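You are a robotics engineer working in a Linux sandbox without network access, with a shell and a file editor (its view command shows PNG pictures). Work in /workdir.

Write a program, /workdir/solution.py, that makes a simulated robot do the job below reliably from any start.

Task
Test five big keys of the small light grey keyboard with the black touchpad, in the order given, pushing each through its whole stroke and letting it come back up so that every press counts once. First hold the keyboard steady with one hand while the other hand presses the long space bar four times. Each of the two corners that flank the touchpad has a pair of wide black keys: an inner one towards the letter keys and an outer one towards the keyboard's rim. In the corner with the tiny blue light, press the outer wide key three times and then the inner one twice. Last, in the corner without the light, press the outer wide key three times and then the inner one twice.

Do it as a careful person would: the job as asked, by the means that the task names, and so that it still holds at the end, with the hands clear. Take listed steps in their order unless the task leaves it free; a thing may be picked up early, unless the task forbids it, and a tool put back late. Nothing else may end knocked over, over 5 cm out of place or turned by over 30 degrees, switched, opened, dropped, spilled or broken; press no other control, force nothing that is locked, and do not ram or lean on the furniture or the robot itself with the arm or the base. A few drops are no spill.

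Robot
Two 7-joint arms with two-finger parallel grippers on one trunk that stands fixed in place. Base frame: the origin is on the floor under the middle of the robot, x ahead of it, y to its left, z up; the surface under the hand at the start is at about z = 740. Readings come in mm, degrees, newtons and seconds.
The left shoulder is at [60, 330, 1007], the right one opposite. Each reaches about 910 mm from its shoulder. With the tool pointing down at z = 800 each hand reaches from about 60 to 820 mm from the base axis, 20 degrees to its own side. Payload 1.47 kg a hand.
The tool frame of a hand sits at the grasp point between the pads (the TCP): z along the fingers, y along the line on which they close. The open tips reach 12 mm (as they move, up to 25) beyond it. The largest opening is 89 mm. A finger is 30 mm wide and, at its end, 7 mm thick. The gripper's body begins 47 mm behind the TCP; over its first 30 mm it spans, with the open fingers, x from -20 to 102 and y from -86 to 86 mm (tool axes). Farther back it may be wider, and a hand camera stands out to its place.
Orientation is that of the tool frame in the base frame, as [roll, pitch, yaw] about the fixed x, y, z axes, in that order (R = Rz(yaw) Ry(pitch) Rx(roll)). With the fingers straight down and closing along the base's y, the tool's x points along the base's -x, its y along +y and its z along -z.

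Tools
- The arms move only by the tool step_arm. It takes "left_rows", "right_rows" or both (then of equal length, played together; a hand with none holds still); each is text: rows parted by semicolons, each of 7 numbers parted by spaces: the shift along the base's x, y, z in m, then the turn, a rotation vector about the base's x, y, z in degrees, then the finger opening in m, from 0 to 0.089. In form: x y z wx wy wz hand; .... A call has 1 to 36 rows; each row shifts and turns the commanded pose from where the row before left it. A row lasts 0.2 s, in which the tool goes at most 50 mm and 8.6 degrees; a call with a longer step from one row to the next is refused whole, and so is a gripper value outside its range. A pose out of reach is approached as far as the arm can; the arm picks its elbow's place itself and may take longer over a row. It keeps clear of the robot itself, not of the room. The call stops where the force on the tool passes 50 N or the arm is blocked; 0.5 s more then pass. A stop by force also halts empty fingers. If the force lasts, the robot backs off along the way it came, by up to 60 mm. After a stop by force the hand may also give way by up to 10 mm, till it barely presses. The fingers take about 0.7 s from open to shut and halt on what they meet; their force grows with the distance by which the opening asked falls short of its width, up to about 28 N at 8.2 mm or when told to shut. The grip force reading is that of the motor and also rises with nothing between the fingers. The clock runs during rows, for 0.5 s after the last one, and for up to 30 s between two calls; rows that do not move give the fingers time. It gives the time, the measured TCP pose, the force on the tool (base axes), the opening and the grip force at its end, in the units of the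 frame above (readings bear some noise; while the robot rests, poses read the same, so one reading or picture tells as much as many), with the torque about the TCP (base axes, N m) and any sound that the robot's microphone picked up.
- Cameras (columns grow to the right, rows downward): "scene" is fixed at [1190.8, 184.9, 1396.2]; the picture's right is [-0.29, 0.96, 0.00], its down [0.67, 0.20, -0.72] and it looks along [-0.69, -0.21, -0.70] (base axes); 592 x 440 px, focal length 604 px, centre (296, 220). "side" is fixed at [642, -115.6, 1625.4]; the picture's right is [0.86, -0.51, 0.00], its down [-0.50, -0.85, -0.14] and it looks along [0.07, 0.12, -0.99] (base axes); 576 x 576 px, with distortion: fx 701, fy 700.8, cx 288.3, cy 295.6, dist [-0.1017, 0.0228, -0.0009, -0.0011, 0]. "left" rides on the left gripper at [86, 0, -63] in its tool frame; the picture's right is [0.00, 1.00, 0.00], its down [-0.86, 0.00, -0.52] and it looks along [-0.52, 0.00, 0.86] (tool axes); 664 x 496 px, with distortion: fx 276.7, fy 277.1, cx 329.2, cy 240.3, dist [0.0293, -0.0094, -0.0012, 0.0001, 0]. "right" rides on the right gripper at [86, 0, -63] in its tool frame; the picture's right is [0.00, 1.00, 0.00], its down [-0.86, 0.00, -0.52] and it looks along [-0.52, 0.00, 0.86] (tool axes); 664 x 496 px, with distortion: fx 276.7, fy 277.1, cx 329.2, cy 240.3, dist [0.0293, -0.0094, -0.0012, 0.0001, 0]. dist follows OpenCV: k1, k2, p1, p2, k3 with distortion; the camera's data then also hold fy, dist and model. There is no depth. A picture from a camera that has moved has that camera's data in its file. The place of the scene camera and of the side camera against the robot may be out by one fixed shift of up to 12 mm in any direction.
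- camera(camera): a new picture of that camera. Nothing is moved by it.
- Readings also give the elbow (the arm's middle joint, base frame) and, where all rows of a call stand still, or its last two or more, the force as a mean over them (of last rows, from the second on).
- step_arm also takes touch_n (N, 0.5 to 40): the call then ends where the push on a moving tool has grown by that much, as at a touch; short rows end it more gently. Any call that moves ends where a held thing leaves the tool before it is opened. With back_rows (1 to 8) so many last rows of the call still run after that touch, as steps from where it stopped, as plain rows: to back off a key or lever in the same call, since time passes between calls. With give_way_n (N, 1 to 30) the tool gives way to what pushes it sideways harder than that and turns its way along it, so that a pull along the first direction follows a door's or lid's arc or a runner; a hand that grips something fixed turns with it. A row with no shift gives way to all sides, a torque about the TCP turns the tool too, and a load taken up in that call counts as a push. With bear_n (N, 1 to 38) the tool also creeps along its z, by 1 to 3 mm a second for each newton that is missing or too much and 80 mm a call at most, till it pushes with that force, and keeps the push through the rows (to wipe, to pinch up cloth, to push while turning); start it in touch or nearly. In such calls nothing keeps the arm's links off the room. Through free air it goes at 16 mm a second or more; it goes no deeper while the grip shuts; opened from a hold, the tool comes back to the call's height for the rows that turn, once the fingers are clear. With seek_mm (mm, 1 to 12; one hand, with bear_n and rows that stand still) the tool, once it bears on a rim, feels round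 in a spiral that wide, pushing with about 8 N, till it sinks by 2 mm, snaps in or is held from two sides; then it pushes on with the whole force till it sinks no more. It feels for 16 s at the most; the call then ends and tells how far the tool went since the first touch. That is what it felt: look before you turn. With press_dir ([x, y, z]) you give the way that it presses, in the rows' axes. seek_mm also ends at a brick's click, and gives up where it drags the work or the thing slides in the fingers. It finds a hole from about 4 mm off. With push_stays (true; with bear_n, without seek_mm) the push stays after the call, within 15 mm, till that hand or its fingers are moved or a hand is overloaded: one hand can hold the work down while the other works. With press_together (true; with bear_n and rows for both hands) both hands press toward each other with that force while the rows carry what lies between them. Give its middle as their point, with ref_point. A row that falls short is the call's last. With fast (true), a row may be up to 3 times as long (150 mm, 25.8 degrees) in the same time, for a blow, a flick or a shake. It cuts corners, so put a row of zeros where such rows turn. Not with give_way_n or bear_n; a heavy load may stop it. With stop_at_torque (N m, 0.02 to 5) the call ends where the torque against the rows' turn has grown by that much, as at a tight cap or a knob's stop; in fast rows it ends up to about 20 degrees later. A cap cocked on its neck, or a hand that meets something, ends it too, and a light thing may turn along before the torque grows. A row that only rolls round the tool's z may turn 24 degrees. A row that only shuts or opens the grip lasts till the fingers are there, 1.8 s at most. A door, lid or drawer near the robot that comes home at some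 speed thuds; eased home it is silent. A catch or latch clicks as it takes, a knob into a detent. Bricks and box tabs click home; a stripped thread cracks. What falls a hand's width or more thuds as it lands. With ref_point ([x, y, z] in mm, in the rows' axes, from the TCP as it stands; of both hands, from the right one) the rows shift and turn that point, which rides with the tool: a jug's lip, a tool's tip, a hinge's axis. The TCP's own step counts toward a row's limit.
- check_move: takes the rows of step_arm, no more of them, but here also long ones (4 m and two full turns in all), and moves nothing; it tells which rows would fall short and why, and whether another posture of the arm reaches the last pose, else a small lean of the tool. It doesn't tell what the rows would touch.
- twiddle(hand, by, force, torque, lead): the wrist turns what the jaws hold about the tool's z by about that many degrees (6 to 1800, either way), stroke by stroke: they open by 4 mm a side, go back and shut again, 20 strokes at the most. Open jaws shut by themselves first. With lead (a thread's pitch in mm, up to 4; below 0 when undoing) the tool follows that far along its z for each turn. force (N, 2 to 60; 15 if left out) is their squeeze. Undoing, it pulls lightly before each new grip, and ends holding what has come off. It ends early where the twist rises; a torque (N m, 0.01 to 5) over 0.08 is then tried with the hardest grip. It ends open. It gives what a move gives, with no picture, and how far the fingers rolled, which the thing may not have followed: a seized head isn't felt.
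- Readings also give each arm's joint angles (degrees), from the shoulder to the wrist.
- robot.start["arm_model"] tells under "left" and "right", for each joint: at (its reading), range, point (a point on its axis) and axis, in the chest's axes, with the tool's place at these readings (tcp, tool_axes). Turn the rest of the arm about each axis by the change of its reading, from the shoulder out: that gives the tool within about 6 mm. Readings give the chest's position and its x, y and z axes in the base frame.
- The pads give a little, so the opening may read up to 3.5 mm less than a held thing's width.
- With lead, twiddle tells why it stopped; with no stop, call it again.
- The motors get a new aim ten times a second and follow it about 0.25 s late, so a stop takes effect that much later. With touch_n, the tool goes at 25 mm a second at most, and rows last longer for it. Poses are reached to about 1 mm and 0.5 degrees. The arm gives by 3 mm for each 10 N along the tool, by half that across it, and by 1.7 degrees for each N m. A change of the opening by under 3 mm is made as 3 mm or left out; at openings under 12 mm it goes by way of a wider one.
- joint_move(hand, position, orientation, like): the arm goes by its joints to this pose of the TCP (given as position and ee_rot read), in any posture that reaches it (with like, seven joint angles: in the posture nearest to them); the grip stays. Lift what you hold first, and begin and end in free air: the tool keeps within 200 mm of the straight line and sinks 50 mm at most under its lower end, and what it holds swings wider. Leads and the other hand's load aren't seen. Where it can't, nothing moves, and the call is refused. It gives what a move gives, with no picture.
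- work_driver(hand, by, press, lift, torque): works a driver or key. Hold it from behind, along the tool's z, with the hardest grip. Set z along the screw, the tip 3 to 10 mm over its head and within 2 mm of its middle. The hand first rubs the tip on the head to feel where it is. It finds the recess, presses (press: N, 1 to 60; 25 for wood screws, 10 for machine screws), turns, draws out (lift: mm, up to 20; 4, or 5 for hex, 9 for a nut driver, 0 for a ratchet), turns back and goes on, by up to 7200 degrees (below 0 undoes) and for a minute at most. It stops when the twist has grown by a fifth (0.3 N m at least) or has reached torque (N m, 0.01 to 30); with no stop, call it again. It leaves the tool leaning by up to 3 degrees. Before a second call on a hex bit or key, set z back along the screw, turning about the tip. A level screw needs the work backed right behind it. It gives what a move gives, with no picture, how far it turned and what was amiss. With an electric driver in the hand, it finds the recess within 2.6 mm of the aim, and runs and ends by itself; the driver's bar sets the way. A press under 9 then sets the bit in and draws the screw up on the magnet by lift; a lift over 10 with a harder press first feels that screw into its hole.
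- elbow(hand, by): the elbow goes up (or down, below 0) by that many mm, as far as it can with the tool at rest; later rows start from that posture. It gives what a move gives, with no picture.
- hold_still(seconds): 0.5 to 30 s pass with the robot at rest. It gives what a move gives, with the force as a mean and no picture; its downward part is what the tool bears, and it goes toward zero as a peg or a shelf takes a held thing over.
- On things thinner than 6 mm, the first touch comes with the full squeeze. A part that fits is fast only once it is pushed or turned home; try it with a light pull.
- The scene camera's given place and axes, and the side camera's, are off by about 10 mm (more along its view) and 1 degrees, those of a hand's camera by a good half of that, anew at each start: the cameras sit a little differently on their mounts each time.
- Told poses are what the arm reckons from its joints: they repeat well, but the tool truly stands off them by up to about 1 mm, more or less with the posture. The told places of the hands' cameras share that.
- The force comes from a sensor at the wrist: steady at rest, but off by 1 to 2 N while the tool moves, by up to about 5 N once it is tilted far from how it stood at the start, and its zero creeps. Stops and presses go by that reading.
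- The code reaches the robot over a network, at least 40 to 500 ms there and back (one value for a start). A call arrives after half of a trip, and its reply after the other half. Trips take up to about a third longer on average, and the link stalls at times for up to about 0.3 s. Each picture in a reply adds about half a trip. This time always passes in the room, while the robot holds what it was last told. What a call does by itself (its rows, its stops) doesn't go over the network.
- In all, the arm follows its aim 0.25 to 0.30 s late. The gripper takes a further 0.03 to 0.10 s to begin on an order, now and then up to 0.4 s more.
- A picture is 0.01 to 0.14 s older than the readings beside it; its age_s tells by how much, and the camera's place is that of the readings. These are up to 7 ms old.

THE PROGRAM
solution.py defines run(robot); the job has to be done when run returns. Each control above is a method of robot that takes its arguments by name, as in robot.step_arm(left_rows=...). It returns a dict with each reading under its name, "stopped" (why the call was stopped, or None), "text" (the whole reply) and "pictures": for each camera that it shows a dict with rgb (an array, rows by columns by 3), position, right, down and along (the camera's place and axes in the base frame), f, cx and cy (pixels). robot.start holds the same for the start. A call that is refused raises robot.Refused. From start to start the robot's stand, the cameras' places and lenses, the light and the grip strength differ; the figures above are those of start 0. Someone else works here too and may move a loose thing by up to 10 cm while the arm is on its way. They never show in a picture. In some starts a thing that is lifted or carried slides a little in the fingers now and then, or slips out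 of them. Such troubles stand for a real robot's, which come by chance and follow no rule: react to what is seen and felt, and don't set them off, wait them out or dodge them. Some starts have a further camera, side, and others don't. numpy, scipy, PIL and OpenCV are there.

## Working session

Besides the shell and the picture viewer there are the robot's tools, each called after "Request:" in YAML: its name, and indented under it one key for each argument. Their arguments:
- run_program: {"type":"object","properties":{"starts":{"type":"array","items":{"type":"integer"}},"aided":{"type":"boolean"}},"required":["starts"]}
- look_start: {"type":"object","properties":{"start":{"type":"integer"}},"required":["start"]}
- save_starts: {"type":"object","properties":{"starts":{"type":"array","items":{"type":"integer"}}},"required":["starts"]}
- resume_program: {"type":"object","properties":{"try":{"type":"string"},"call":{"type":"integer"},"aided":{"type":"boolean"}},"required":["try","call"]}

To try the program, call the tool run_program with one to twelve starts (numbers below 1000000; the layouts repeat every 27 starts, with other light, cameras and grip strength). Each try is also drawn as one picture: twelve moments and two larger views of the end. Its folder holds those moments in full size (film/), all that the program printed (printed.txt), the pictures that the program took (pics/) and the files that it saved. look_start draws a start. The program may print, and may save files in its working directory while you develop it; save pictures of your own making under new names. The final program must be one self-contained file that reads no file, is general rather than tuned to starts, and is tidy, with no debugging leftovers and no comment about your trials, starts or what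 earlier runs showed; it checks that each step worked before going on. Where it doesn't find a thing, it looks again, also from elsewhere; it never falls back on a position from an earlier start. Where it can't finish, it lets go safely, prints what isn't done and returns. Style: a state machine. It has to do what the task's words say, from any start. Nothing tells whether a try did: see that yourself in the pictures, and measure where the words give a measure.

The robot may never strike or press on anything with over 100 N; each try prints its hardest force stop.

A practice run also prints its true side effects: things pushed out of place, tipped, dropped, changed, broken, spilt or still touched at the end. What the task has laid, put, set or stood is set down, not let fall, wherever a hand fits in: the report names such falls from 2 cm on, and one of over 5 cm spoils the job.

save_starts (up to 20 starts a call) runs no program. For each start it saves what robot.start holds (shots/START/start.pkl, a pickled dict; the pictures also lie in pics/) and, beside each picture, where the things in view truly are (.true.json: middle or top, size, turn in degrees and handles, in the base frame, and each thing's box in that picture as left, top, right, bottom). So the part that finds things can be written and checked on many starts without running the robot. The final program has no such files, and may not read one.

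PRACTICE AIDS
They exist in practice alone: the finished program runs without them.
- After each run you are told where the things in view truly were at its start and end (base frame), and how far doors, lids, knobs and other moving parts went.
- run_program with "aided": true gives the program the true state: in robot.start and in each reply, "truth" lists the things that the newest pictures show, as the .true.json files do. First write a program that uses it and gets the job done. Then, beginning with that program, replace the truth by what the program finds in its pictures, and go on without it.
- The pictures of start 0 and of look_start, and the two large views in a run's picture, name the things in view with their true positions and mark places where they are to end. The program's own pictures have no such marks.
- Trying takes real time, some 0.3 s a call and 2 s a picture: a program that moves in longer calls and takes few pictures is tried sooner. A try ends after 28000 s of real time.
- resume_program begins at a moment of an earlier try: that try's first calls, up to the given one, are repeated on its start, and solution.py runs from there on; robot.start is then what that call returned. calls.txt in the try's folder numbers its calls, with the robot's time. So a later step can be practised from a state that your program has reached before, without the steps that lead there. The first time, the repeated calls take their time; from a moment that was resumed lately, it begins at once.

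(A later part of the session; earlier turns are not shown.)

Request:
run_program:
  starts: [12,13,14]

```text
start 12: the program ran to its end; ended at 131 s after 112 calls; force stops 0; side effects: none; picture: runs/014_start12/film.png
truly, at the start (base frame, mm): mini keyboard middle [704.0, -47.0, 746.0], turned -124.0 degrees; space key middle [672.0, -26.0, 754.0], slid to -0.0 (shut 0.0, open 1.0); play key middle [759.0, -24.0, 754.0], slid to -0.0 (shut 0.0, open 1.0); stop key middle [745.0, -18.0, 754.0], slid to -0.0 (shut 0.0, open 1.0); copy key middle [703.0, -107.0, 754.0], slid to -0.0 (shut 0.0, open 1.0); mute key middle [692.0, -96.0, 754.0], slid to -0.0 (shut 0.0, open 1.0); memory stick middle [515.0, -382.0, 775.0], turned -90.0 degrees; usb hub middle [515.0, -410.0, 749.0], turned -90.0 degrees; touch screen middle [691.0, -333.0, 765.0], turned -94.0 degrees; hub cable middle [666.0, -514.0, 747.0]; screen cable middle [712.0, -484.0, 747.0]; reversing camera lead middle [633.0, -126.0, 744.0]; black wire offcut middle [705.0, -561.0, 803.0]; touch screen cable middle [729.0, -488.0, 751.0]; equals key middle [670.0, -98.0, 754.0], slid to -0.0 (shut 0.0, open 1.0); key strip wire middle [801.0, -319.0, 743.0]
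truly, at the end (base frame, mm): mini keyboard middle [704.0, -47.0, 746.0], turned -124.0 degrees; space key middle [672.0, -26.0, 754.0], slid to -0.0 (shut 0.0, open 1.0); play key middle [759.0, -24.0, 754.0], slid to -0.0 (shut 0.0, open 1.0); stop key middle [745.0, -18.0, 754.0], slid to -0.0 (shut 0.0, open 1.0); copy key middle [703.0, -107.0, 754.0], slid to -0.0 (shut 0.0, open 1.0); mute key middle [692.0, -96.0, 754.0], slid to -0.0 (shut 0.0, open 1.0); memory stick middle [515.0, -382.0, 775.0], turned -90.0 degrees; touch screen middle [691.0, -333.0, 765.0], turned -94.0 degrees; reversing camera lead middle [633.0, -126.0, 744.0]; equals key middle [670.0, -98.0, 754.0], slid to -0.0 (shut 0.0, open 1.0); close bracket key middle [662.0, -93.0, 754.0], slid to -0.0 (shut 0.0, open 1.0); slash key middle [654.0, -88.0, 754.0], slid to -0.0 (shut 0.0, open 1.0); up arrow key middle [646.0, -82.0, 754.0], slid to -0.0 (shut 0.0, open 1.0); usb hub middle [515.0, -410.0, 749.0], turned -90.0 degrees; minus key middle [676.0, -89.0, 754.0], slid to -0.0 (shut 0.0, open 1.0); open bracket key middle [668.0, -84.0, 754.0], slid to -0.0 (shut 0.0, open 1.0)
truly, parts that move: space key slides from 0 (shut) to 1 (open) mm: -0 at the start, -0 to 1 on the way, -0 at the end; play key slides from 0 (shut) to 1 (open) mm: -0 at the start, -0 to 1 on the way, -0 at the end; stop key slides from 0 (shut) to 1 (open) mm: -0 at the start, -0 to 1 on the way, -0 at the end; copy key slides from 0 (shut) to 1 (open) mm: -0 at the start, -0 to 1 on the way, -0 at the end; mute key slides from 0 (shut) to 1 (open) mm: -0 at the start, -0 to 1 on the way, -0 at the end; equals key slides from 0 (shut) to 1 (open) mm: -0 at the start, -0 to -0 on the way, -0 at the end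; ctrl key slides from 0 (shut) to 1 (open) mm: -0 at the start, -0 to -0 on the way, -0 at the end; close bracket key slides from 0 (shut) to 1 (open) mm: -0 at the start, -0 to -0 on the way, -0 at the end
ery row is in reach
DBG right hand would fall short: row 1 (row 1: the arm is stretched; short by 263.0 mm and 0.0 degrees; no clear posture reaches the last pose from here)
DBG right [ 704.6  -47.   740.2 -124. ] (64.0, 14.0) [63.72322218 13.91745441]
DBG touch [-0.57185978 -0.14034854  0.22844392] stopped in row 11 (right hand): the force on the tool changed by as much as was asked; the commanded pose now lies on the row's line, as far along as the tool got 0
DBG every row is in reach
DBG left hand would fall short: row 1 (row 1: the arm is stretched; short by 268.0 mm and 0.0 degrees; no clear posture reaches the last pose from here)
DBG left [ 704.1  -46.7  740.4 -123.5] (0.0, np.float64(-38.44777149941979)) [-3.74507578e-02 -3.84986741e+01]
space bar: 1 click, 8.1 N at the bottom
DBG 12.0 -2.0 [1.1 0.3 1.9] 0.1 9.0
space bar: 1 click, 8.0 N at the bottom
DBG 11.5 -1.8 [ 0.3 -0.2  1.6] 0.1 8.6
space bar: 1 click, 7.8 N at the bottom
DBG 11.2 -1.8 [1.3 0.1 2.5] 0.2 9.2
space bar: 1 click, 8.7 N at the bottom
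DBG 12.1 -1.9 [ 0.4 -0.3  2. ] 0.1 9.1
DBG right [ 705.3  -46.9  740.2 -124. ] (-50.0, np.float64(34.553288522958525)) [-49.95821643  34.35917557]
outer key of the lit corner: 1 click, 9.3 N at the bottom
DBG 13.5 -1.7 [-0.2  0.6  1.6] 0.0 None
outer key of the lit corner: 1 click, 8.8 N at the bottom
DBG 12.6 -1.7 [-0.6  0.3  2.1] -0.1 None
outer key of the lit corner: 1 click, 10.4 N at the bottom
DBG 13.1 -1.6 [-0.3 -0.1  1.7] -0.4 None
DBG right [ 705.   -47.1  740.2 -124. ] (-47.0, np.float64(15.720937945386448)) [-46.89070554  15.56499004]
inner key of the lit corner: 1 click, 9.6 N at the bottom
DBG 12.4 -1.7 [0.4 1.  0.9] 0.2 None
inner key of the lit corner: 1 click, 9.2 N at the bottom
DBG 11.6 -1.8 [0.4 0.9 1.2] -0.3 None
DBG right [ 704.7  -47.   740.2 -124. ] (50.0, np.float64(34.46399968123967)) [49.85709278 34.52951141]
outer key of the unlit corner: 1 click, 10.2 N at the bottom
DBG 11.6 -1.6 [-0.2  0.9  1.8] -0.3 None
outer key of the unlit corner: 1 click, 8.4 N at the bottom
DBG 10.7 -1.6 [0.2 0.3 2. ] -0.4 None
outer key of the unlit corner: 1 click, 8.2 N at the bottom
DBG 10.9 -1.6 [0.  0.9 2.1] -0.2 None
DBG right [ 704.9  -47.   740.2 -124.2] (47.0, np.float64(15.808191704144296)) [46.92885695 15.72763174]
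inner key of the unlit corner: 1 click, 9.1 N at the bottom
DBG 11.3 -1.8 [ 0.2 -0.1  1.8] 0.1 None
inner key of the unlit corner: 1 click, 8.7 N at the bottom
DBG 10.6 -1.6 [0.1 0.1 2.1] 0.2 None
All five keys are tested.

start 13: the program ran to its end; ended at 144 s after 114 calls; force stops 0; side effects: none; picture: runs/014_start13/film.png
truly, at the start (base frame, mm): mini keyboard middle [754.0, 3.0, 746.0], turned -124.0 degrees; space key middle [722.0, 24.0, 754.0], slid to -0.0 (shut 0.0, open 1.0); play key middle [809.0, 26.0, 754.0], slid to -0.0 (shut 0.0, open 1.0); stop key middle [795.0, 32.0, 754.0], slid to -0.0 (shut 0.0, open 1.0); copy key middle [753.0, -57.0, 754.0], slid to -0.0 (shut 0.0, open 1.0); mute key middle [742.0, -46.0, 754.0], slid to -0.0 (shut 0.0, open 1.0); memory stick middle [565.0, -332.0, 775.0], turned -90.0 degrees; reversing camera lead middle [683.0, -77.0, 744.0]; usb hub middle [565.0, -360.0, 749.0], turned -90.0 degrees; up arrow key middle [696.0, -32.0, 754.0], slid to -0.0 (shut 0.0, open 1.0); slash key middle [704.0, -38.0, 754.0], slid to -0.0 (shut 0.0, open 1.0); close bracket key middle [712.0, -43.0, 754.0], slid to -0.0 (shut 0.0, open 1.0); enter key middle [695.0, -16.0, 754.0], slid to -0.0 (shut 0.0, open 1.0); forward arrow key middle [702.0, -23.0, 754.0], slid to -0.0 (shut 0.0, open 1.0); equals key middle [720.0, -48.0, 754.0], slid to -0.0 (shut 0.0, open 1.0); quote key middle [710.0, -28.0, 754.0], slid to -0.0 (shut 0.0, open 1.0)
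truly, at the end (base frame, mm): mini keyboard middle [754.0, 3.0, 746.0], turned -124.0 degrees; space key middle [722.0, 25.0, 754.0], slid to -0.0 (shut 0.0, open 1.0); play key middle [809.0, 27.0, 754.0], slid to -0.0 (shut 0.0, open 1.0); stop key middle [794.0, 33.0, 754.0], slid to -0.0 (shut 0.0, open 1.0); copy key middle [753.0, -56.0, 754.0], slid to -0.0 (shut 0.0, open 1.0); mute key middle [742.0, -45.0, 754.0], slid to -0.0 (shut 0.0, open 1.0); memory stick middle [565.0, -332.0, 775.0], turned -90.0 degrees; usb hub middle [565.0, -360.0, 749.0], turned -90.0 degrees; touch screen middle [741.0, -283.0, 765.0], turned -94.0 degrees; reversing camera lead middle [683.0, -77.0, 744.0]; equals key middle [720.0, -48.0, 754.0], slid to -0.0 (shut 0.0, open 1.0); close bracket key middle [712.0, -43.0, 754.0], slid to -0.0 (shut 0.0, open 1.0); slash key middle [704.0, -38.0, 754.0], slid to -0.0 (shut 0.0, open 1.0); up arrow key middle [696.0, -32.0, 754.0], slid to -0.0 (shut 0.0, open 1.0); ctrl key middle [753.0, 71.0, 754.0], slid to -0.0 (shut 0.0, open 1.0); alt key middle [745.0, 60.0, 754.0], slid to -0.0 (shut 0.0, open 1.0)
truly, parts that move: space key slides from 0 (shut) to 1 (open) mm: -0 at the start, -0 to 1 on the way, -0 at the end; play key slides from 0 (shut) to 1 (open) mm: -0 at the start, -0 to 1 on the way, -0 at the end; stop key slides from 0 (shut) to 1 (open) mm: -0 at the start, -0 to 1 on the way, -0 at the end; copy key slides from 0 (shut) to 1 (open) mm: -0 at the start, -0 to 1 on the way, -0 at the end; mute key slides from 0 (shut) to 1 (open) mm: -0 at the start, -0 to 1 on the way, -0 at the end; up arrow key slides from 0 (shut) to 1 (open) mm: -0 at the start, -0 to -0 on the way, -0 at the end; slash key slides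 from 0 (shut) to 1 (open) mm: -0 at the start, -0 to -0 on the way, -0 at the end; close bracket key slides from 0 (shut) to 1 (open) mm: -0 at the start, -0 to -0 on the way, -0 at the end
 row is in reach
DBG right hand would fall short: row 1 (row 1: the arm is stretched; short by 330.0 mm and 0.0 degrees; no clear posture reaches the last pose from here)
DBG right [ 753.2    3.3  741.3 -123.9] (64.0, 14.0) [64.25403187 13.9640052 ]
DBG touch [-0.12517469 -0.54437863 -0.65115609] stopped in row 11 (right hand): the force on the tool changed by as much as was asked; the commanded pose now lies on the row's line, as far along as the tool got 0
DBG every row is in reach
DBG left hand would fall short: row 1 (row 1: the arm is stretched; short by 293.0 mm and 0.0 degrees; no clear posture reaches the last pose from here)
DBG left [ 755.7    3.5  739.4 -124.1] (0.0, np.float64(-38.65056785186305)) [ -0.23376083 -38.4014294 ]
space bar: 1 click, 10.0 N at the bottom
DBG 12.9 -1.0 [ 0.8 -0.   2. ] -0.0 8.7
space bar: 1 click, 7.8 N at the bottom
DBG 12.2 -0.6 [ 1.4 -0.1  2. ] -0.2 8.4
space bar: 1 click, 8.2 N at the bottom
DBG 12.2 -0.7 [ 0.9 -0.1  1.8] -0.1 8.3
space bar: 1 click, 8.1 N at the bottom
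DBG 12.0 -0.7 [ 0.6 -0.2  1.6] -0.3 8.4
DBG left [ 756.1    3.4  739.4 -124.4] (-50.0, np.float64(33.16246147826327)) [-49.64057206  32.29286866]
outer key of the lit corner: 1 click, 9.5 N at the bottom
DBG 14.6 -0.4 [ 0.5 -0.4  2. ] 0.2 None
outer key of the lit corner: 1 click, 9.0 N at the bottom
DBG 14.2 -0.8 [ 0.5 -0.6  2. ] -0.0 None
outer key of the lit corner: 1 click, 9.4 N at the bottom
DBG 14.2 -0.4 [ 0.1 -0.3  1.8] 0.2 None
DBG left [ 755.6    3.6  739.4 -124.1] (-47.0, np.float64(17.12806792217758)) [-47.01215284  16.59021024]
inner key of the lit corner: 1 click, 8.8 N at the bottom
DBG 14.1 -0.6 [ 0.6 -0.3  1.9] -0.3 None
inner key of the lit corner: 1 click, 8.7 N at the bottom
DBG 13.7 -0.5 [1.3 0.6 2. ] -0.1 None
DBG right [ 753.1    3.4  741.3 -123.6] (50.0, np.float64(34.51957839752233)) [50.02012462 34.10417356]
outer key of the unlit corner: 1 click, 7.1 N at the bottom
DBG 12.1 -2.7 [0.3 0.3 1.3] 0.1 None
outer key of the unlit corner: 1 click, 6.4 N at the bottom
DBG 11.8 -2.6 [0.3 0.9 0.9] -0.3 None
outer key of the unlit corner: 1 click, 6.0 N at the bottom
DBG 11.4 -2.5 [0.4 0.8 1.9] -0.1 None
DBG right [ 753.3    3.6  741.3 -123.6] (47.0, np.float64(15.766915406033872)) [47.22393099 15.29176618]
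inner key of the unlit corner: 1 click, 8.4 N at the bottom
DBG 13.0 -2.6 [-0.2 -0.3  2. ] -0.0 None
inner key of the unlit corner: 1 click, 8.6 N at the bottom
DBG 12.3 -2.6 [-0.3 -0.2  2. ] -0.2 None
All five keys are tested.

start 14: the program ran to its end; ended at 135 s after 112 calls; force stops 0; side effects: none; picture: runs/014_start14/film.png
truly, at the start (base frame, mm): mini keyboard middle [704.0, -47.0, 746.0], turned -124.0 degrees; space key middle [672.0, -26.0, 754.0], slid to -0.0 (shut 0.0, open 1.0); play key middle [759.0, -24.0, 754.0], slid to -0.0 (shut 0.0, open 1.0); stop key middle [745.0, -18.0, 754.0], slid to -0.0 (shut 0.0, open 1.0); copy key middle [703.0, -107.0, 754.0], slid to -0.0 (shut 0.0, open 1.0); mute key middle [692.0, -96.0, 754.0], slid to -0.0 (shut 0.0, open 1.0); memory stick middle [515.0, -382.0, 775.0], turned -90.0 degrees; usb hub middle [515.0, -410.0, 749.0], turned -90.0 degrees; touch screen middle [691.0, -333.0, 765.0], turned -94.0 degrees; reversing camera lead middle [633.0, -127.0, 744.0]; hub cable middle [666.0, -514.0, 747.0]; close bracket key middle [662.0, -93.0, 754.0], slid to -0.0 (shut 0.0, open 1.0); slash key middle [654.0, -88.0, 754.0], slid to -0.0 (shut 0.0, open 1.0); equals key middle [670.0, -98.0, 754.0], slid to -0.0 (shut 0.0, open 1.0); up arrow key middle [646.0, -82.0, 754.0], slid to -0.0 (shut 0.0, open 1.0); screen cable middle [712.0, -484.0, 747.0]
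truly, at the end (base frame, mm): mini keyboard middle [705.0, -47.0, 746.0], turned -124.0 degrees; space key middle [673.0, -25.0, 754.0], slid to -0.0 (shut 0.0, open 1.0); play key middle [760.0, -24.0, 754.0], slid to -0.0 (shut 0.0, open 1.0); stop key middle [746.0, -18.0, 754.0], slid to -0.0 (shut 0.0, open 1.0); copy key middle [704.0, -106.0, 754.0], slid to -0.0 (shut 0.0, open 1.0); mute key middle [693.0, -96.0, 754.0], slid to -0.0 (shut 0.0, open 1.0); memory stick middle [515.0, -382.0, 775.0], turned -90.0 degrees; touch screen middle [691.0, -333.0, 765.0], turned -94.0 degrees; reversing camera lead middle [633.0, -127.0, 744.0]; equals key middle [671.0, -98.0, 754.0], slid to -0.0 (shut 0.0, open 1.0); close bracket key middle [663.0, -93.0, 754.0], slid to -0.0 (shut 0.0, open 1.0); slash key middle [655.0, -87.0, 754.0], slid to -0.0 (shut 0.0, open 1.0); up arrow key middle [647.0, -82.0, 754.0], slid to -0.0 (shut 0.0, open 1.0); usb hub middle [515.0, -410.0, 749.0], turned -90.0 degrees; minus key middle [677.0, -89.0, 754.0], slid to -0.0 (shut 0.0, open 1.0); open bracket key middle [669.0, -84.0, 754.0], slid to -0.0 (shut 0.0, open 1.0)
truly, parts that move: space key slides from 0 (shut) to 1 (open) mm: -0 at the start, -0 to 1 on the way, -0 at the end; play key slides from 0 (shut) to 1 (open) mm: -0 at the start, -0 to 1 on the way, -0 at the end; stop key slides from 0 (shut) to 1 (open) mm: -0 at the start, -0 to 1 on the way, -0 at the end; copy key slides from 0 (shut) to 1 (open) mm: -0 at the start, -0 to 1 on the way, -0 at the end; mute key slides from 0 (shut) to 1 (open) mm: -0 at the start, -0 to 1 on the way, -0 at the end; close bracket key slides from 0 (shut) to 1 (open) mm: -0 at the start, -0 to -0 on the way, -0 at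 the end; slash key slides from 0 (shut) to 1 (open) mm: -0 at the start, -0 to -0 on the way, -0 at the end; equals key slides from 0 (shut) to 1 (open) mm: -0 at the start, -0 to -0 on the way, -0 at the end
y row is in reach
DBG right hand would fall short: row 1 (row 1: the arm is stretched; short by 264.0 mm and 0.0 degrees; no clear posture reaches the last pose from here)
DBG right [ 703.3  -47.1  739.2 -123.9] (64.0, 14.0) [63.878614  13.6946671]
DBG touch [-0.24978635 -0.88835984  0.89278073] stopped in row 10 (right hand): the force on the tool changed by as much as was asked; the commanded pose now lies on the row's line, as far along as the tool got 0
DBG every row is in reach
DBG left hand would fall short: row 1 (row 1: the arm is stretched; short by 266.0 mm and 0.0 degrees; no clear posture reaches the last pose from here)
DBG left [ 703.5  -47.4  739.6 -123.7] (0.0, np.float64(-38.442713332691596)) [  0.17401989 -38.2357809 ]
space bar: 1 click, 8.7 N at the bottom
DBG 12.6 -1.9 [ 1.  -0.7  2.3] -0.1 11.2
space bar: 1 click, 7.3 N at the bottom
DBG 11.8 -1.8 [ 1.  -0.2  2.6] -0.3 11.3
space bar: 1 click, 8.3 N at the bottom
DBG 12.1 -1.8 [ 0.6 -0.7  2.4] 0.1 11.1
space bar: 1 click, 8.1 N at the bottom
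DBG 11.9 -1.7 [ 0.8 -0.4  3. ] 0.0 10.9
DBG right [ 703.4  -47.2  739.2 -124. ] (-50.0, np.float64(34.55745809309039)) [-49.92315423  34.36407727]
outer key of the lit corner: 1 click, 8.9 N at the bottom
DBG 12.9 -1.0 [ 1.  -0.5  1.8] 0.0 None
outer key of the lit corner: 1 click, 9.6 N at the bottom
DBG 12.7 -1.0 [ 0.5 -0.4  2. ] -0.1 None
outer key of the lit corner: 1 click, 8.9 N at the bottom
DBG 12.9 -0.9 [ 0.6 -0.3  2.3] 0.2 None
DBG right [ 703.3  -47.   739.2 -123.9] (-47.0, np.float64(15.720119619194705)) [-47.17274706  15.87562329]
inner key of the lit corner: 1 click, 9.7 N at the bottom
DBG 13.7 -1.0 [0.9 0.4 2.2] 0.1 None
inner key of the lit corner: 1 click, 8.7 N at the bottom
DBG 12.9 -0.9 [0.7 1.  3.2] 0.1 None
DBG right [ 703.6  -46.9  739.2 -123.9] (50.0, np.float64(34.462615077424616)) [49.82661127 34.37271789]
outer key of the unlit corner: 1 click, 9.3 N at the bottom
DBG 11.7 -0.9 [1.6 0.1 3.5] -0.3 None
outer key of the unlit corner: 1 click, 10.1 N at the bottom
DBG 12.5 -1.1 [ 0.7 -0.2  2.7] -0.4 None
outer key of the unlit corner: 1 click, 8.8 N at the bottom
DBG 11.6 -0.8 [0.5 0.6 1.9] -0.6 None
DBG right [ 703.7  -46.8  739.2 -123.9] (47.0, np.float64(15.811099588837276)) [46.88065779 15.74587267]
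inner key of the unlit corner: 1 click, 10.0 N at the bottom
DBG 11.9 -1.0 [0.4 0.1 2.6] -0.0 None
inner key of the unlit corner: 1 click, 9.1 N at the bottom
DBG 11.3 -0.8 [0.3 0.1 2.9] -0.0 None
All five keys are tested.
```

View /workdir/runs/014_start13/film.png

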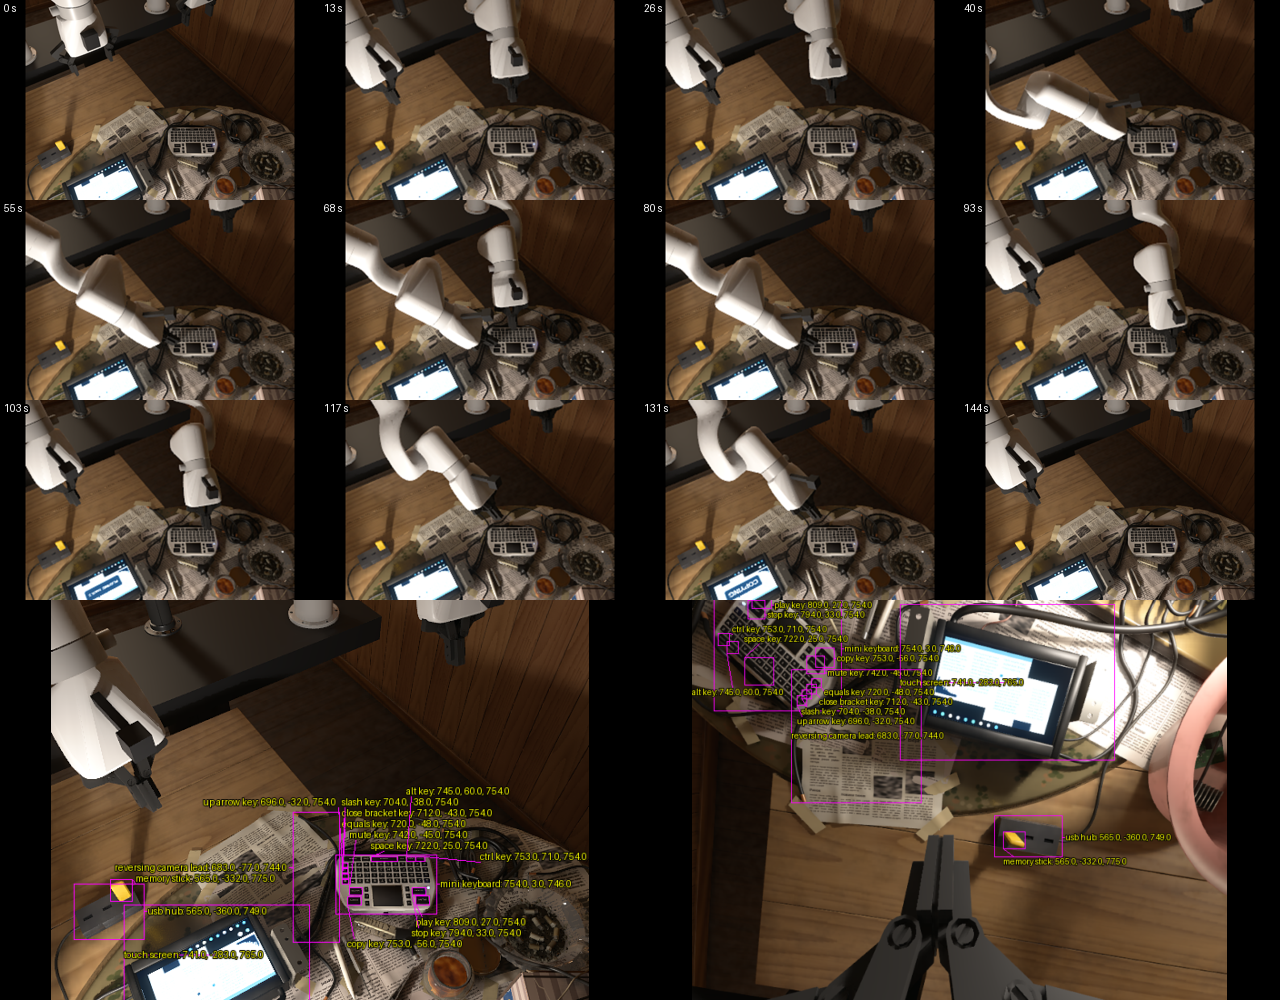

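```bash
cd /workdir; ls runs/014_start13 runs/014_start13/film runs/014_start13/pics | head -70; head -3 runs/014_start1*/printed.txt
```

```text
runs/014_start13:
calls.txt
film
film.png
pics
printed.txt
solution.py

runs/014_start13/film:
00_0s.png
01_13s.png
02_26s.png
03_40s.png
04_55s.png
05_68s.png
06_80s.png
07_93s.png
08_103s.png
09_117s.png
10_131s.png
11_144s.png

runs/014_start13/pics:
000_left.json
000_left.png
000_right.json
000_right.png
000_scene.json
000_scene.png
000_side.json
000_side.png
005_side.json
005_side.png
008_left.json
008_left.png
010_left.json
010_left.png
012_left.json
012_left.png
015_left.json
015_left.png
017_left.json
017_left.png
020_left.json
020_left.png
024_right.json
024_right.png
026_right.json
026_right.png
028_right.json
028_right.png
031_right.json
031_right.png
033_right.json
033_right.png
035_right.json
035_right.png
039_right.json
039_right.png
043_right.json
043_right.png
051_left.json
051_left.png
055_left.json
055_left.png
075_left.json
075_left.png
078_left.json
078_left.png
091_left.json
==> runs/014_start12/printed.txt <==
DBG left [ 703.8  -46.8  740.4 -123.7] [ -4.2   2.6 -11.6  -0.3   0.5   0.1] -0.5 -0.75 {-1: np.float32(0.29499257), 1: np.float32(0.005233608)} [39, 63, 46, 37, 34, 43]
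DBG right [ 704.8  -46.9  740.2 -124. ] [ -2.6  -0.4 -17.7   0.2   0.2  -0.4] 0.25 -0.5 {-1: np.float32(0.30148315), 1: np.float32(0.027120054)} [41, 57, 49, 44, 37, 41]
DBG every row is in reach

==> runs/014_start13/printed.txt <==
DBG left [ 755.6    3.4  739.4 -124.3] [ 1.7  8.4 -3.9 -0.  -0.   0.2] 1.0 1.25 {-1: np.float32(0.33043814), 1: np.float32(0.012818091)} [44, 53, 44, 29, 29, 41]
DBG right [ 753.5    3.2  741.3 -124. ] [-7.9  2.7  0.  -0.2  0.  -0.6] -1.5 0.75 {-1: np.float32(0.33359534), 1: np.float32(0.014771286)} [37, 48, 43, 39, 33, 38]
DBG every row is in reach

==> runs/014_start14/printed.txt <==
DBG left [ 703.3  -47.5  739.6 -123.9] [-0.4 -3.3 15.  -0.4  0.5 -0.1] -0.5 -0.5 {-1: np.float32(0.26132357), 1: np.float32(0.005115263)} [45, 63, 51, 47, 47, 53]
DBG right [ 703.2  -46.7  739.2 -123.9] [ 3.8 -2.7 -6.2 -0.4  0.4 -0.1] -1.25 0.0 {-1: np.float32(0.27533454), 1: np.float32(0.02845985)} [42, 55, 47, 43, 37, 43]
DBG every row is in reach
```

```bash
cd /workdir && wc -l solution.py && cat solution.py | sed -n 1,420p
```

```text
623 solution.py
"""Tests five keys of a mini keyboard with two arms.

The fixed cameras find the keyboard roughly. Each hand then views it from several
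sides, which calibrates its camera, and looks again before every key. Keys are pressed
with the edge of the shut, forward-leaning fingers, and every press is checked by its
click and by the force at the end of the stroke.

Lengths are in mm, angles in degrees, forces in N. A keyboard pose is (x, y, z, yaw) of
the middle of its underside. On the keyboard, u runs along the rows of keys and v from
the space bar towards the touchpad.
"""
from dataclasses import dataclass

import cv2
import numpy as np
from scipy.optimize import least_squares
from scipy.spatial.transform import Rotation

# ---------------------------------------------------------------- the keyboard

TABLE_Z = 740.0
CASE_TOP, KEY_MID, KEY_TOP = 13.0, 14.2, 15.2
KEY_TRAVEL = 1.0

# Keys as (u, v, width, depth); corners are told apart by the sign of u.
SPACE_BAR = (0.0, -38.3, 39.0, 7.0)
OUTER_KEY = {side: (50.0 * side, 32.7, 18.0, 13.0) for side in (-1, 1)}
INNER_KEY = {side: (47.0 * side, 17.6, 18.0, 10.5) for side in (-1, 1)}
KEYS = np.array(
    [(-61.6 + 11.2 * i, 0.3 - 9.6 * j, 8.6, 7.0) for i in range(12) for j in range(4)]
    + [(u, -38.3, w, 7.0) for u, w in ((-56, 11), (-42, 11), (-28, 11), (28, 12), (48.7, 25))]
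    + [(31.0 * side, v, 6.0, 8.0) for side in (-1, 1) for v in (14.5, 26.0, 37.5)]
    + [SPACE_BAR, *OUTER_KEY.values(), *INNER_KEY.values()])
TOUCHPAD = (0.0, 25.5, 45.0, 34.0)
OUTLINE = np.array([(-70, -45), (70, -45), (72, 10), (60, 44), (-60, 44), (-72, 10)], float)
BARE_PATCH = {side: (64.0 * side, 14.0) for side in (-1, 1)}  # beside the inner keys; one has the light

# ---------------------------------------------------------------- the hands

FINGERTIP = np.array([-14.7, 0.0, 24.0])  # lower edge of the shut fingers' end, tool frame
NOSE = np.array([14.7, 0.0, 23.0])        # its upper edge, which the hand camera sees
TIP_HALF_WIDTH = 6.3
WORK_TILT = 50.0                          # of the fingers, forward from straight down
READY_JOINTS = [10, 0, 0, 130, 0, 27, 0]  # elbow up, camera on top, far from all joint ends
STROKE_SLANT = 0.32                       # towards the shoulder: offsets the arm's outward give
ARM_GIVE = 1.9e-6                         # mm per N and per squared mm of reach
STANDOFF = 2.5                            # above a key between presses
PRESS_FORCE, BOTTOM_FORCE, FREE_FORCE = 9.0, 6.0, 2.5
HOLD_FORCE = 9.0

# Where the fingertip is for a picture of a point: (behind it, above it, swing of the heading, tilt).
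SURVEY_VIEWS = [(70, 110, 0, WORK_TILT), (70, 60, 0, 30), (60, 60, -35, 45),
                (60, 60, 35, 45), (60, 60, 0, 60), (70, 110, 0, WORK_TILT)]
WHOLE_VIEW = (65, 75, 0, WORK_TILT)
CLOSE_VIEW = (45, 25, 0, WORK_TILT)

WORKSPACE = np.array([700.0, 0.0, TABLE_Z, 0.0])
NO_CORRECTION = np.zeros(6)               # of a camera's mount: shift and turn in its own axes
MOUNT_SPREAD = np.array([5.0, 5.0, 5.0, 0.7, 0.7, 0.7])
MAX_TROUBLES = 6


class Trouble(Exception):
    """A step did not work out."""


def turn(axis, degrees):
    return Rotation.from_euler(axis, degrees, degrees=True).as_matrix()


def wrap(degrees):
    return (degrees + 180.0) % 360.0 - 180.0


def on_keyboard(pose, u, v, height=KEY_MID):
    x, y, z, yaw = pose
    c, s = np.cos(np.radians(yaw)), np.sin(np.radians(yaw))
    u, v = np.asarray(u, float), np.asarray(v, float)
    return np.stack([x + c * u - s * v, y + s * u + c * v, np.full_like(u, z + height)], -1)


# ---------------------------------------------------------------- seeing

def blur(image, sigma):
    return cv2.GaussianBlur(image, (0, 0), sigma)


def contrast(grey, valid):
    """The light-dark pattern of a top view at 1 px/mm, whatever the lighting."""
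    detail = (blur(grey, 0.8) - blur(grey * valid, 7) / (blur(valid, 7) + 1e-6)) * valid
    return detail / np.sqrt(blur(detail ** 2, 7) + 0.01)


def draw_keyboard(half_u, half_v, scale):
    """The expected top view (case 1, keys 0, legends between) and the mask of the case."""
    fine = 4 * scale
    face = np.ones((2 * half_v * fine, 2 * half_u * fine), np.float32)
    mask = np.zeros_like(face)

    def paint(u, v, w, h, shade):
        face[round((half_v + v - h / 2) * fine):round((half_v + v + h / 2) * fine),
             round((half_u + u - w / 2) * fine):round((half_u + u + w / 2) * fine)] = shade

    paint(*TOUCHPAD, 0.0)
    for u, v, w, h in KEYS:
        paint(u, v, w, h, 0.0)
        paint(u, v, 0.4 * w, 3.4, 0.7 if 7 < w < 13 else 0.35)
    cv2.fillPoly(mask, [np.round((OUTLINE + (half_u, half_v)) * fine).astype(np.int32)], 1)
    return [cv2.resize(a, None, fx=0.25, fy=0.25, interpolation=cv2.INTER_AREA) for a in (face, mask)]


def peak_offset(before, peak, after):
    return 0.5 * (after - before) / max(2 * peak - before - after, 1e-6)


class View:
    """One picture with its camera, and the keys that were matched in it."""

    def __init__(self, picture, on_hand):
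        self.rgb = np.asarray(picture["rgb"], np.float32)
        self.grey = np.log(self.rgb.mean(axis=2) + 12)
        self.position = np.array(picture["position"], float)
        self.axes = np.array([picture[name] for name in ("right", "down", "along")], float)
        self.focal = np.array([picture["f"], picture.get("fy", picture["f"])], float)
        self.centre = np.array([picture["cx"], picture["cy"]], float)
        self.dist = picture.get("dist", [0.0] * 5)
        self.clear = np.ones_like(self.grey)
        if on_hand:
            gripper = np.array([(-0.11, 0.15), (-0.2, 0.28), (-0.27, 0.55), (-0.4, 0.72), (-0.9, 0.85), (-0.9, 2)])
            gripper = np.vstack([gripper, gripper[::-1] * (-1, 1)])
            cv2.fillPoly(self.clear, [(gripper * self.focal + self.centre).astype(np.int32)], 0)
        self.keys = self.places = self.pixels = np.zeros((0, 2))
        self.keys_in_view = 0

    def project(self, points, mount):
        seen = (points - self.position) @ self.axes.T
        seen = seen @ Rotation.from_rotvec(mount[3:], degrees=True).as_matrix().T + mount[:3]
        depth = np.maximum(seen[..., 2], 1.0)
        x, y = seen[..., 0] / depth, seen[..., 1] / depth
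        k1, k2, p1, p2, k3 = self.dist
        r2 = np.minimum(x * x + y * y, 3.0)
        radial = 1 + r2 * (k1 + r2 * (k2 + r2 * k3))
        bent = np.stack([x * radial + 2 * p1 * x * y + p2 * (r2 + 2 * x * x),
                         y * radial + 2 * p2 * x * y + p1 * (r2 + 2 * y * y)], -1)
        return bent * self.focal + self.centre

    def top_view(self, images, pose, mount, half_u, half_v, scale, height=KEY_MID):
        """The images as seen from above, around a pose; columns follow u and lines v."""
        u, v = np.meshgrid((np.arange(2 * half_u * scale) + 0.5) / scale - half_u,
                           (np.arange(2 * half_v * scale) + 0.5) / scale - half_v)
        pixels = np.clip(self.project(on_keyboard(pose, u, v, height), mount), -1e4, 1e4)
        return [cv2.remap(image, pixels.astype(np.float32), None, cv2.INTER_LINEAR) for image in images]

    def search(self, around, mount, reach, swing):
        """Score and pose of the best match of the whole keyboard near a pose."""
        half = 90
        grey, clear = self.top_view([self.grey, self.clear], around, mount, reach + half, reach + half, 1)
        pattern = contrast(grey, np.float32(clear > 0.99))
        face = contrast(*draw_keyboard(half, half, 1))
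        face /= (face ** 2).sum()
        best_score, best = -np.inf, around
        for angle in np.arange(-swing, swing + 1, 2.5):
            spin = cv2.getRotationMatrix2D((half - 0.5, half - 0.5), -angle, 1.0)
            scores = cv2.matchTemplate(pattern, cv2.warpAffine(face, spin, face.shape), cv2.TM_CCORR)
            _, score, _, (column, line) = cv2.minMaxLoc(scores)
            if score > best_score:
                x, y, _ = on_keyboard(around, column - reach, line - reach)
                best_score, best = score, np.array([x, y, around[2], wrap(around[3] + angle)])
        return best_score, best

    def match_keys(self, pose, mount):
        """Finds the single keys within 3 mm of where the pose puts them."""
        half_u, half_v, scale, border, slack = 80, 54, 3, 3.0, 9
        grey, clear = self.top_view([self.grey, self.clear], pose, mount, half_u, half_v, scale)
        face = blur(draw_keyboard(half_u, half_v, scale)[0], 1.5)
        keys, places, self.keys_in_view = [], [], 0
        for u, v, w, h in KEYS:
            left, right = (round((half_u + u + s * (w / 2 + border)) * scale) for s in (-1, 1))
            low, high = (round((half_v + v + s * (h / 2 + border)) * scale) for s in (-1, 1))
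            if clear[low:high, left:right].min() < 0.99:
                continue
            self.keys_in_view += 1
            scores = cv2.matchTemplate(grey[low - slack:high + slack, left - slack:right + slack],
                                       face[low:high, left:right], cv2.TM_CCOEFF_NORMED)
            _, score, _, (i, j) = cv2.minMaxLoc(scores)
            if score > 0.55 and 0 < i < 2 * slack and 0 < j < 2 * slack:
                keys.append((u, v))
                places.append((u + (i - slack + peak_offset(*scores[j, i - 1:i + 2])) / scale,
                               v + (j - slack + peak_offset(*scores[j - 1:j + 2, i])) / scale))
        self.keys, self.places = np.reshape(keys, (-1, 2)), np.reshape(places, (-1, 2))
        self.pixels = self.project(on_keyboard(pose, *self.places.T), mount)

    def misses(self, pose, mount):
        """How many pixels the matched keys lie off the pose."""
        return (self.project(on_keyboard(pose, *self.keys.T), mount) - self.pixels).ravel()

    def locate(self, around, mount):
        """The exact pose of the keyboard, which may have been moved a good way."""
        score, pose = self.search(around, mount, reach=130, swing=30)
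        for _ in range(2):
            self.match_keys(pose, mount)
            if score < 0.22 or len(self.keys) < 20:
                raise Trouble("the keyboard does not show where it was expected")
            fit = least_squares(lambda p: self.misses(np.insert(p, 2, around[2]), mount),
                                np.delete(pose, 2), loss="soft_l1")
            pose = np.insert(fit.x, 2, around[2])
        return pose

    def pinpoint(self, pose, mount, spot):
        """A spot (u, v) set right by the keys around it, or None if they have left the pose."""
        self.match_keys(pose, mount)
        if len(self.keys) < max(4, self.keys_in_view / 2):
            return None
        nearest = np.argsort(np.linalg.norm(self.keys - spot, axis=1))[:8]
        offsets = (self.places - self.keys)[nearest]
        offset = np.median(offsets, axis=0)
        return spot + offset if np.median(np.linalg.norm(offsets - offset, axis=1)) < 1.0 else None

    def blueness(self, pose, mount, side):
        """How much bluer than the keyboard as a whole the bare patch of one corner is."""
        colour = np.log(self.rgb[..., 2] + 12) - np.log(self.rgb[..., 0] + 12)
        whole, = self.top_view([colour], pose, mount, 60, 40, 1)
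        patch_pose = np.append(on_keyboard(pose, *BARE_PATCH[side], 0.0), pose[3])
        patch, = self.top_view([colour], patch_pose, mount, 6, 7, 2)
        return np.percentile(blur(patch, 1), 97) - np.median(whole)


def fit_mount(views, pose, mount):
    """The keyboard pose and mount correction that explain all views of one hand camera."""
    def errors(p):
        expected = np.append(p[4:] / MOUNT_SPREAD, (p[2] - TABLE_Z) / 5.0)
        return np.concatenate([view.misses(p[:4], p[4:]) for view in views] + [3.0 * expected])

    fit = least_squares(errors, np.append(pose, mount), loss="soft_l1")
    return fit.x[:4], fit.x[4:]


def nose_offset(views, mount, nose, heading):
    """How far ahead and to the left of its reckoned place the fingers' end shows in the last view.

    The fingers are the patch that stays smooth while the background changes between views.
    """
    half, scale, slack = 16, 4, 24
    edges = np.median([cv2.morphologyEx(view.grey, cv2.MORPH_GRADIENT, np.ones((3, 3))) for view in views], axis=0)
    edges = np.log(edges + 0.05).astype(np.float32)
    top, = views[-1].top_view([edges], np.append(nose, heading), mount, half, half, scale, height=0.0)
    ahead, left = np.meshgrid(*[(np.arange(2 * half * scale - 2 * slack) + 0.5 + slack) / scale - half] * 2)
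    outside = np.float32((ahead > 0) | (np.abs(left) > TIP_HALF_WIDTH))
    counted = np.float32((outside > 0) | (np.abs(left) > 1.8))
    _, score, _, (i, j) = cv2.minMaxLoc(cv2.matchTemplate(top, outside, cv2.TM_CCOEFF_NORMED, mask=counted))
    if not score > 0.6:
        raise Trouble("the fingertips do not stand out in the pictures")
    return (i - slack) / scale, (j - slack) / scale


# ---------------------------------------------------------------- moving

def attitude(heading, tilt):
    """Fingers leaning along a heading, closing sideways, with the camera on top."""
    return turn("z", heading) @ turn("y", -tilt) @ np.diag([1.0, -1.0, -1.0])


def row(shift=(0, 0, 0), spin=(0, 0, 0)):
    """One row of step_arm, with the fingers shut."""
    return " ".join(f"{value:.6f}" for value in (*np.divide(shift, 1000.0), *spin, 0.0))


class Link:
    """The robot and its newest readings."""

    def __init__(self, robot):
        self.robot, self.reading = robot, robot.start

    def ask(self, control, **arguments):
        try:
            return getattr(self.robot, control)(**arguments)
        except self.robot.Refused as refusal:
            raise Trouble(f"{control} was refused: {refusal}") from refusal

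    def act(self, control, **arguments):
        self.reading = self.ask(control, **arguments)

    def clicks(self):
        return str(self.reading.get("heard", "")).count("click")

    def view(self, camera):
        return View(self.ask("camera", camera=camera)["pictures"][camera], camera in ("left", "right"))


class Hand:
    def __init__(self, link, name):
        self.link, self.name = link, name
        self.side = 1 if name == "left" else -1
        start = link.reading
        self.shoulder = start["chest position"] + np.array(start["arm_model"][name]["point"][0]) @ start["chest axes"]
        self.tip = FINGERTIP
        self.mount = self.table_z = None  # as its own camera measures them
        self.unfolded = False
        self.unloaded = 0.0

    def pose(self):
        reading = self.link.reading
        return np.array(reading[f"{self.name}_position"], float), turn("xyz", reading[f"{self.name}_ee_rot"])

    def fingertip(self):
        position, axes = self.pose()
        return position + axes @ self.tip

    def lift_force(self):
        reading = self.link.reading
        return reading.get(f"{self.name}_mean force", reading[f"{self.name}_ft_force"])[2]

    def tare(self):
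        self.unloaded = self.lift_force()

    def push(self):
        return self.lift_force() - self.unloaded

    def reach_to(self, point):
        return np.linalg.norm((point - self.shoulder)[:2])

    def heading_to(self, point):
        x, y, _ = point - self.shoulder
        return np.degrees(np.arctan2(y, x))

    def stroke_direction(self, point):
        """The way to push down on a point without shoving it, per mm of depth."""
        return turn("z", self.heading_to(point)) @ [-STROKE_SLANT, 0.0, -1.0]

    def stroke_depth(self, point):
        """How far below a key's top to aim for the arm's give to make up the pressing force."""
        return KEY_TRAVEL + PRESS_FORCE * ARM_GIVE * self.reach_to(point) ** 2

    def play(self, rows, **options):
        self.link.act("step_arm", **{f"{self.name}_rows": ";".join(rows)}, **options)

    def way_to(self, point, heading, tilt):
        position, axes = self.pose()
        goal = attitude(heading, tilt)
        return point - goal @ self.tip - position, Rotation.from_matrix(goal @ axes.T).as_rotvec(degrees=True)

    def can_reach(self, point, heading, tilt=WORK_TILT):
        reply = self.link.ask("check_move", **{f"{self.name}_rows": row(*self.way_to(point, heading, tilt))})
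        if not hasattr(self,"dbg"): self.dbg=1; print("DBG",reply["text"]); print("DBG",self.link.ask("check_move", **{f"{self.name}_rows": row((500,0,0))})["text"])
        return f"{self.name} hand would fall short" not in reply["text"]

    def move(self, point, heading, tilt=WORK_TILT, step=35.0):
        """Takes the fingertip straight to a point in free air and lets it settle."""
        shift, spin = self.way_to(point, heading, tilt)
        count = int(max(np.linalg.norm(shift) / step, np.linalg.norm(spin) / 8.0)) + 1
        self.play([row(shift / count, spin / count)] * count + [row()] * 2)
        if self.link.reading["stopped"] or np.linalg.norm(self.fingertip() - point) > 4.0:
            raise Trouble(f"the {self.name} hand did not get where it should")

    def rise(self):
        """Comes away from the keyboard, if the hand is near it."""
        tip = self.fingertip()
        if tip[2] < TABLE_Z + 50:
            self.play([row(-15 * self.stroke_direction(tip))] + [row((0, 0, 15))] * 2)

    def parking_place(self):
        return np.array([580.0, 250.0 * self.side, TABLE_Z + 200]), -10.0 * self.side, 25.0

    def unfold(self):
        """Brings the arm into the posture from which it reaches across the table."""
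        point, heading, tilt = self.parking_place()
        axes = attitude(heading, tilt)
        self.link.act("joint_move", hand=self.name, position=(point - axes @ self.tip).tolist(),
                      orientation=Rotation.from_matrix(axes).as_euler("xyz", degrees=True).tolist(),
                      like=READY_JOINTS)
        if self.link.reading["stopped"]:
            raise Trouble(f"the {self.name} arm was stopped on the way to its posture")
        self.unfolded = True

    def park(self):
        """Withdraws to the hand's own side; an arm that is not unfolded goes there without turning."""
        self.rise()
        shift = self.parking_place()[0] - self.fingertip()
        if not self.unfolded:
            self.play([row(shift / 10)] * 10)
        elif np.linalg.norm(shift) > 10.0:
            self.move(*self.parking_place())

    def look_at(self, point, heading, behind, above, swing, tilt):
        self.move(point + turn("z", heading + swing) @ [-behind, 0.0, above], heading + swing, tilt)
        return self.link.view(self.name)


# ---------------------------------------------------------------- the job

@dataclass
class KeyTest:
    name: str
    left_to_press: int
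    keys: dict            # the key, by the side of the corner
    free_way: int         # the way along v in which the key has room beside it
    lit: bool = False
    held: bool = False


class KeyboardTest:
    """A state machine: each state is a method that returns the next one."""

    def __init__(self, robot):
        self.link = Link(robot)
        self.cameras = [name for name in ("side", "scene") if name in robot.start["pictures"]]
        self.hands = [Hand(self.link, name) for name in ("left", "right")]
        self.tests = [
            KeyTest("space bar", 4, dict.fromkeys((-1, 1), SPACE_BAR), -1, held=True),
            KeyTest("outer key of the lit corner", 3, OUTER_KEY, 1, lit=True),
            KeyTest("inner key of the lit corner", 2, INNER_KEY, -1, lit=True),
            KeyTest("outer key of the unlit corner", 3, OUTER_KEY, 1),
            KeyTest("inner key of the unlit corner", 2, INNER_KEY, -1),
        ]
        self.pose = self.lit_side = self.presser = self.holder = self.target = None
        self.troubles = 0

    def run(self):
        state = self.prepare
        while state is not None:
```

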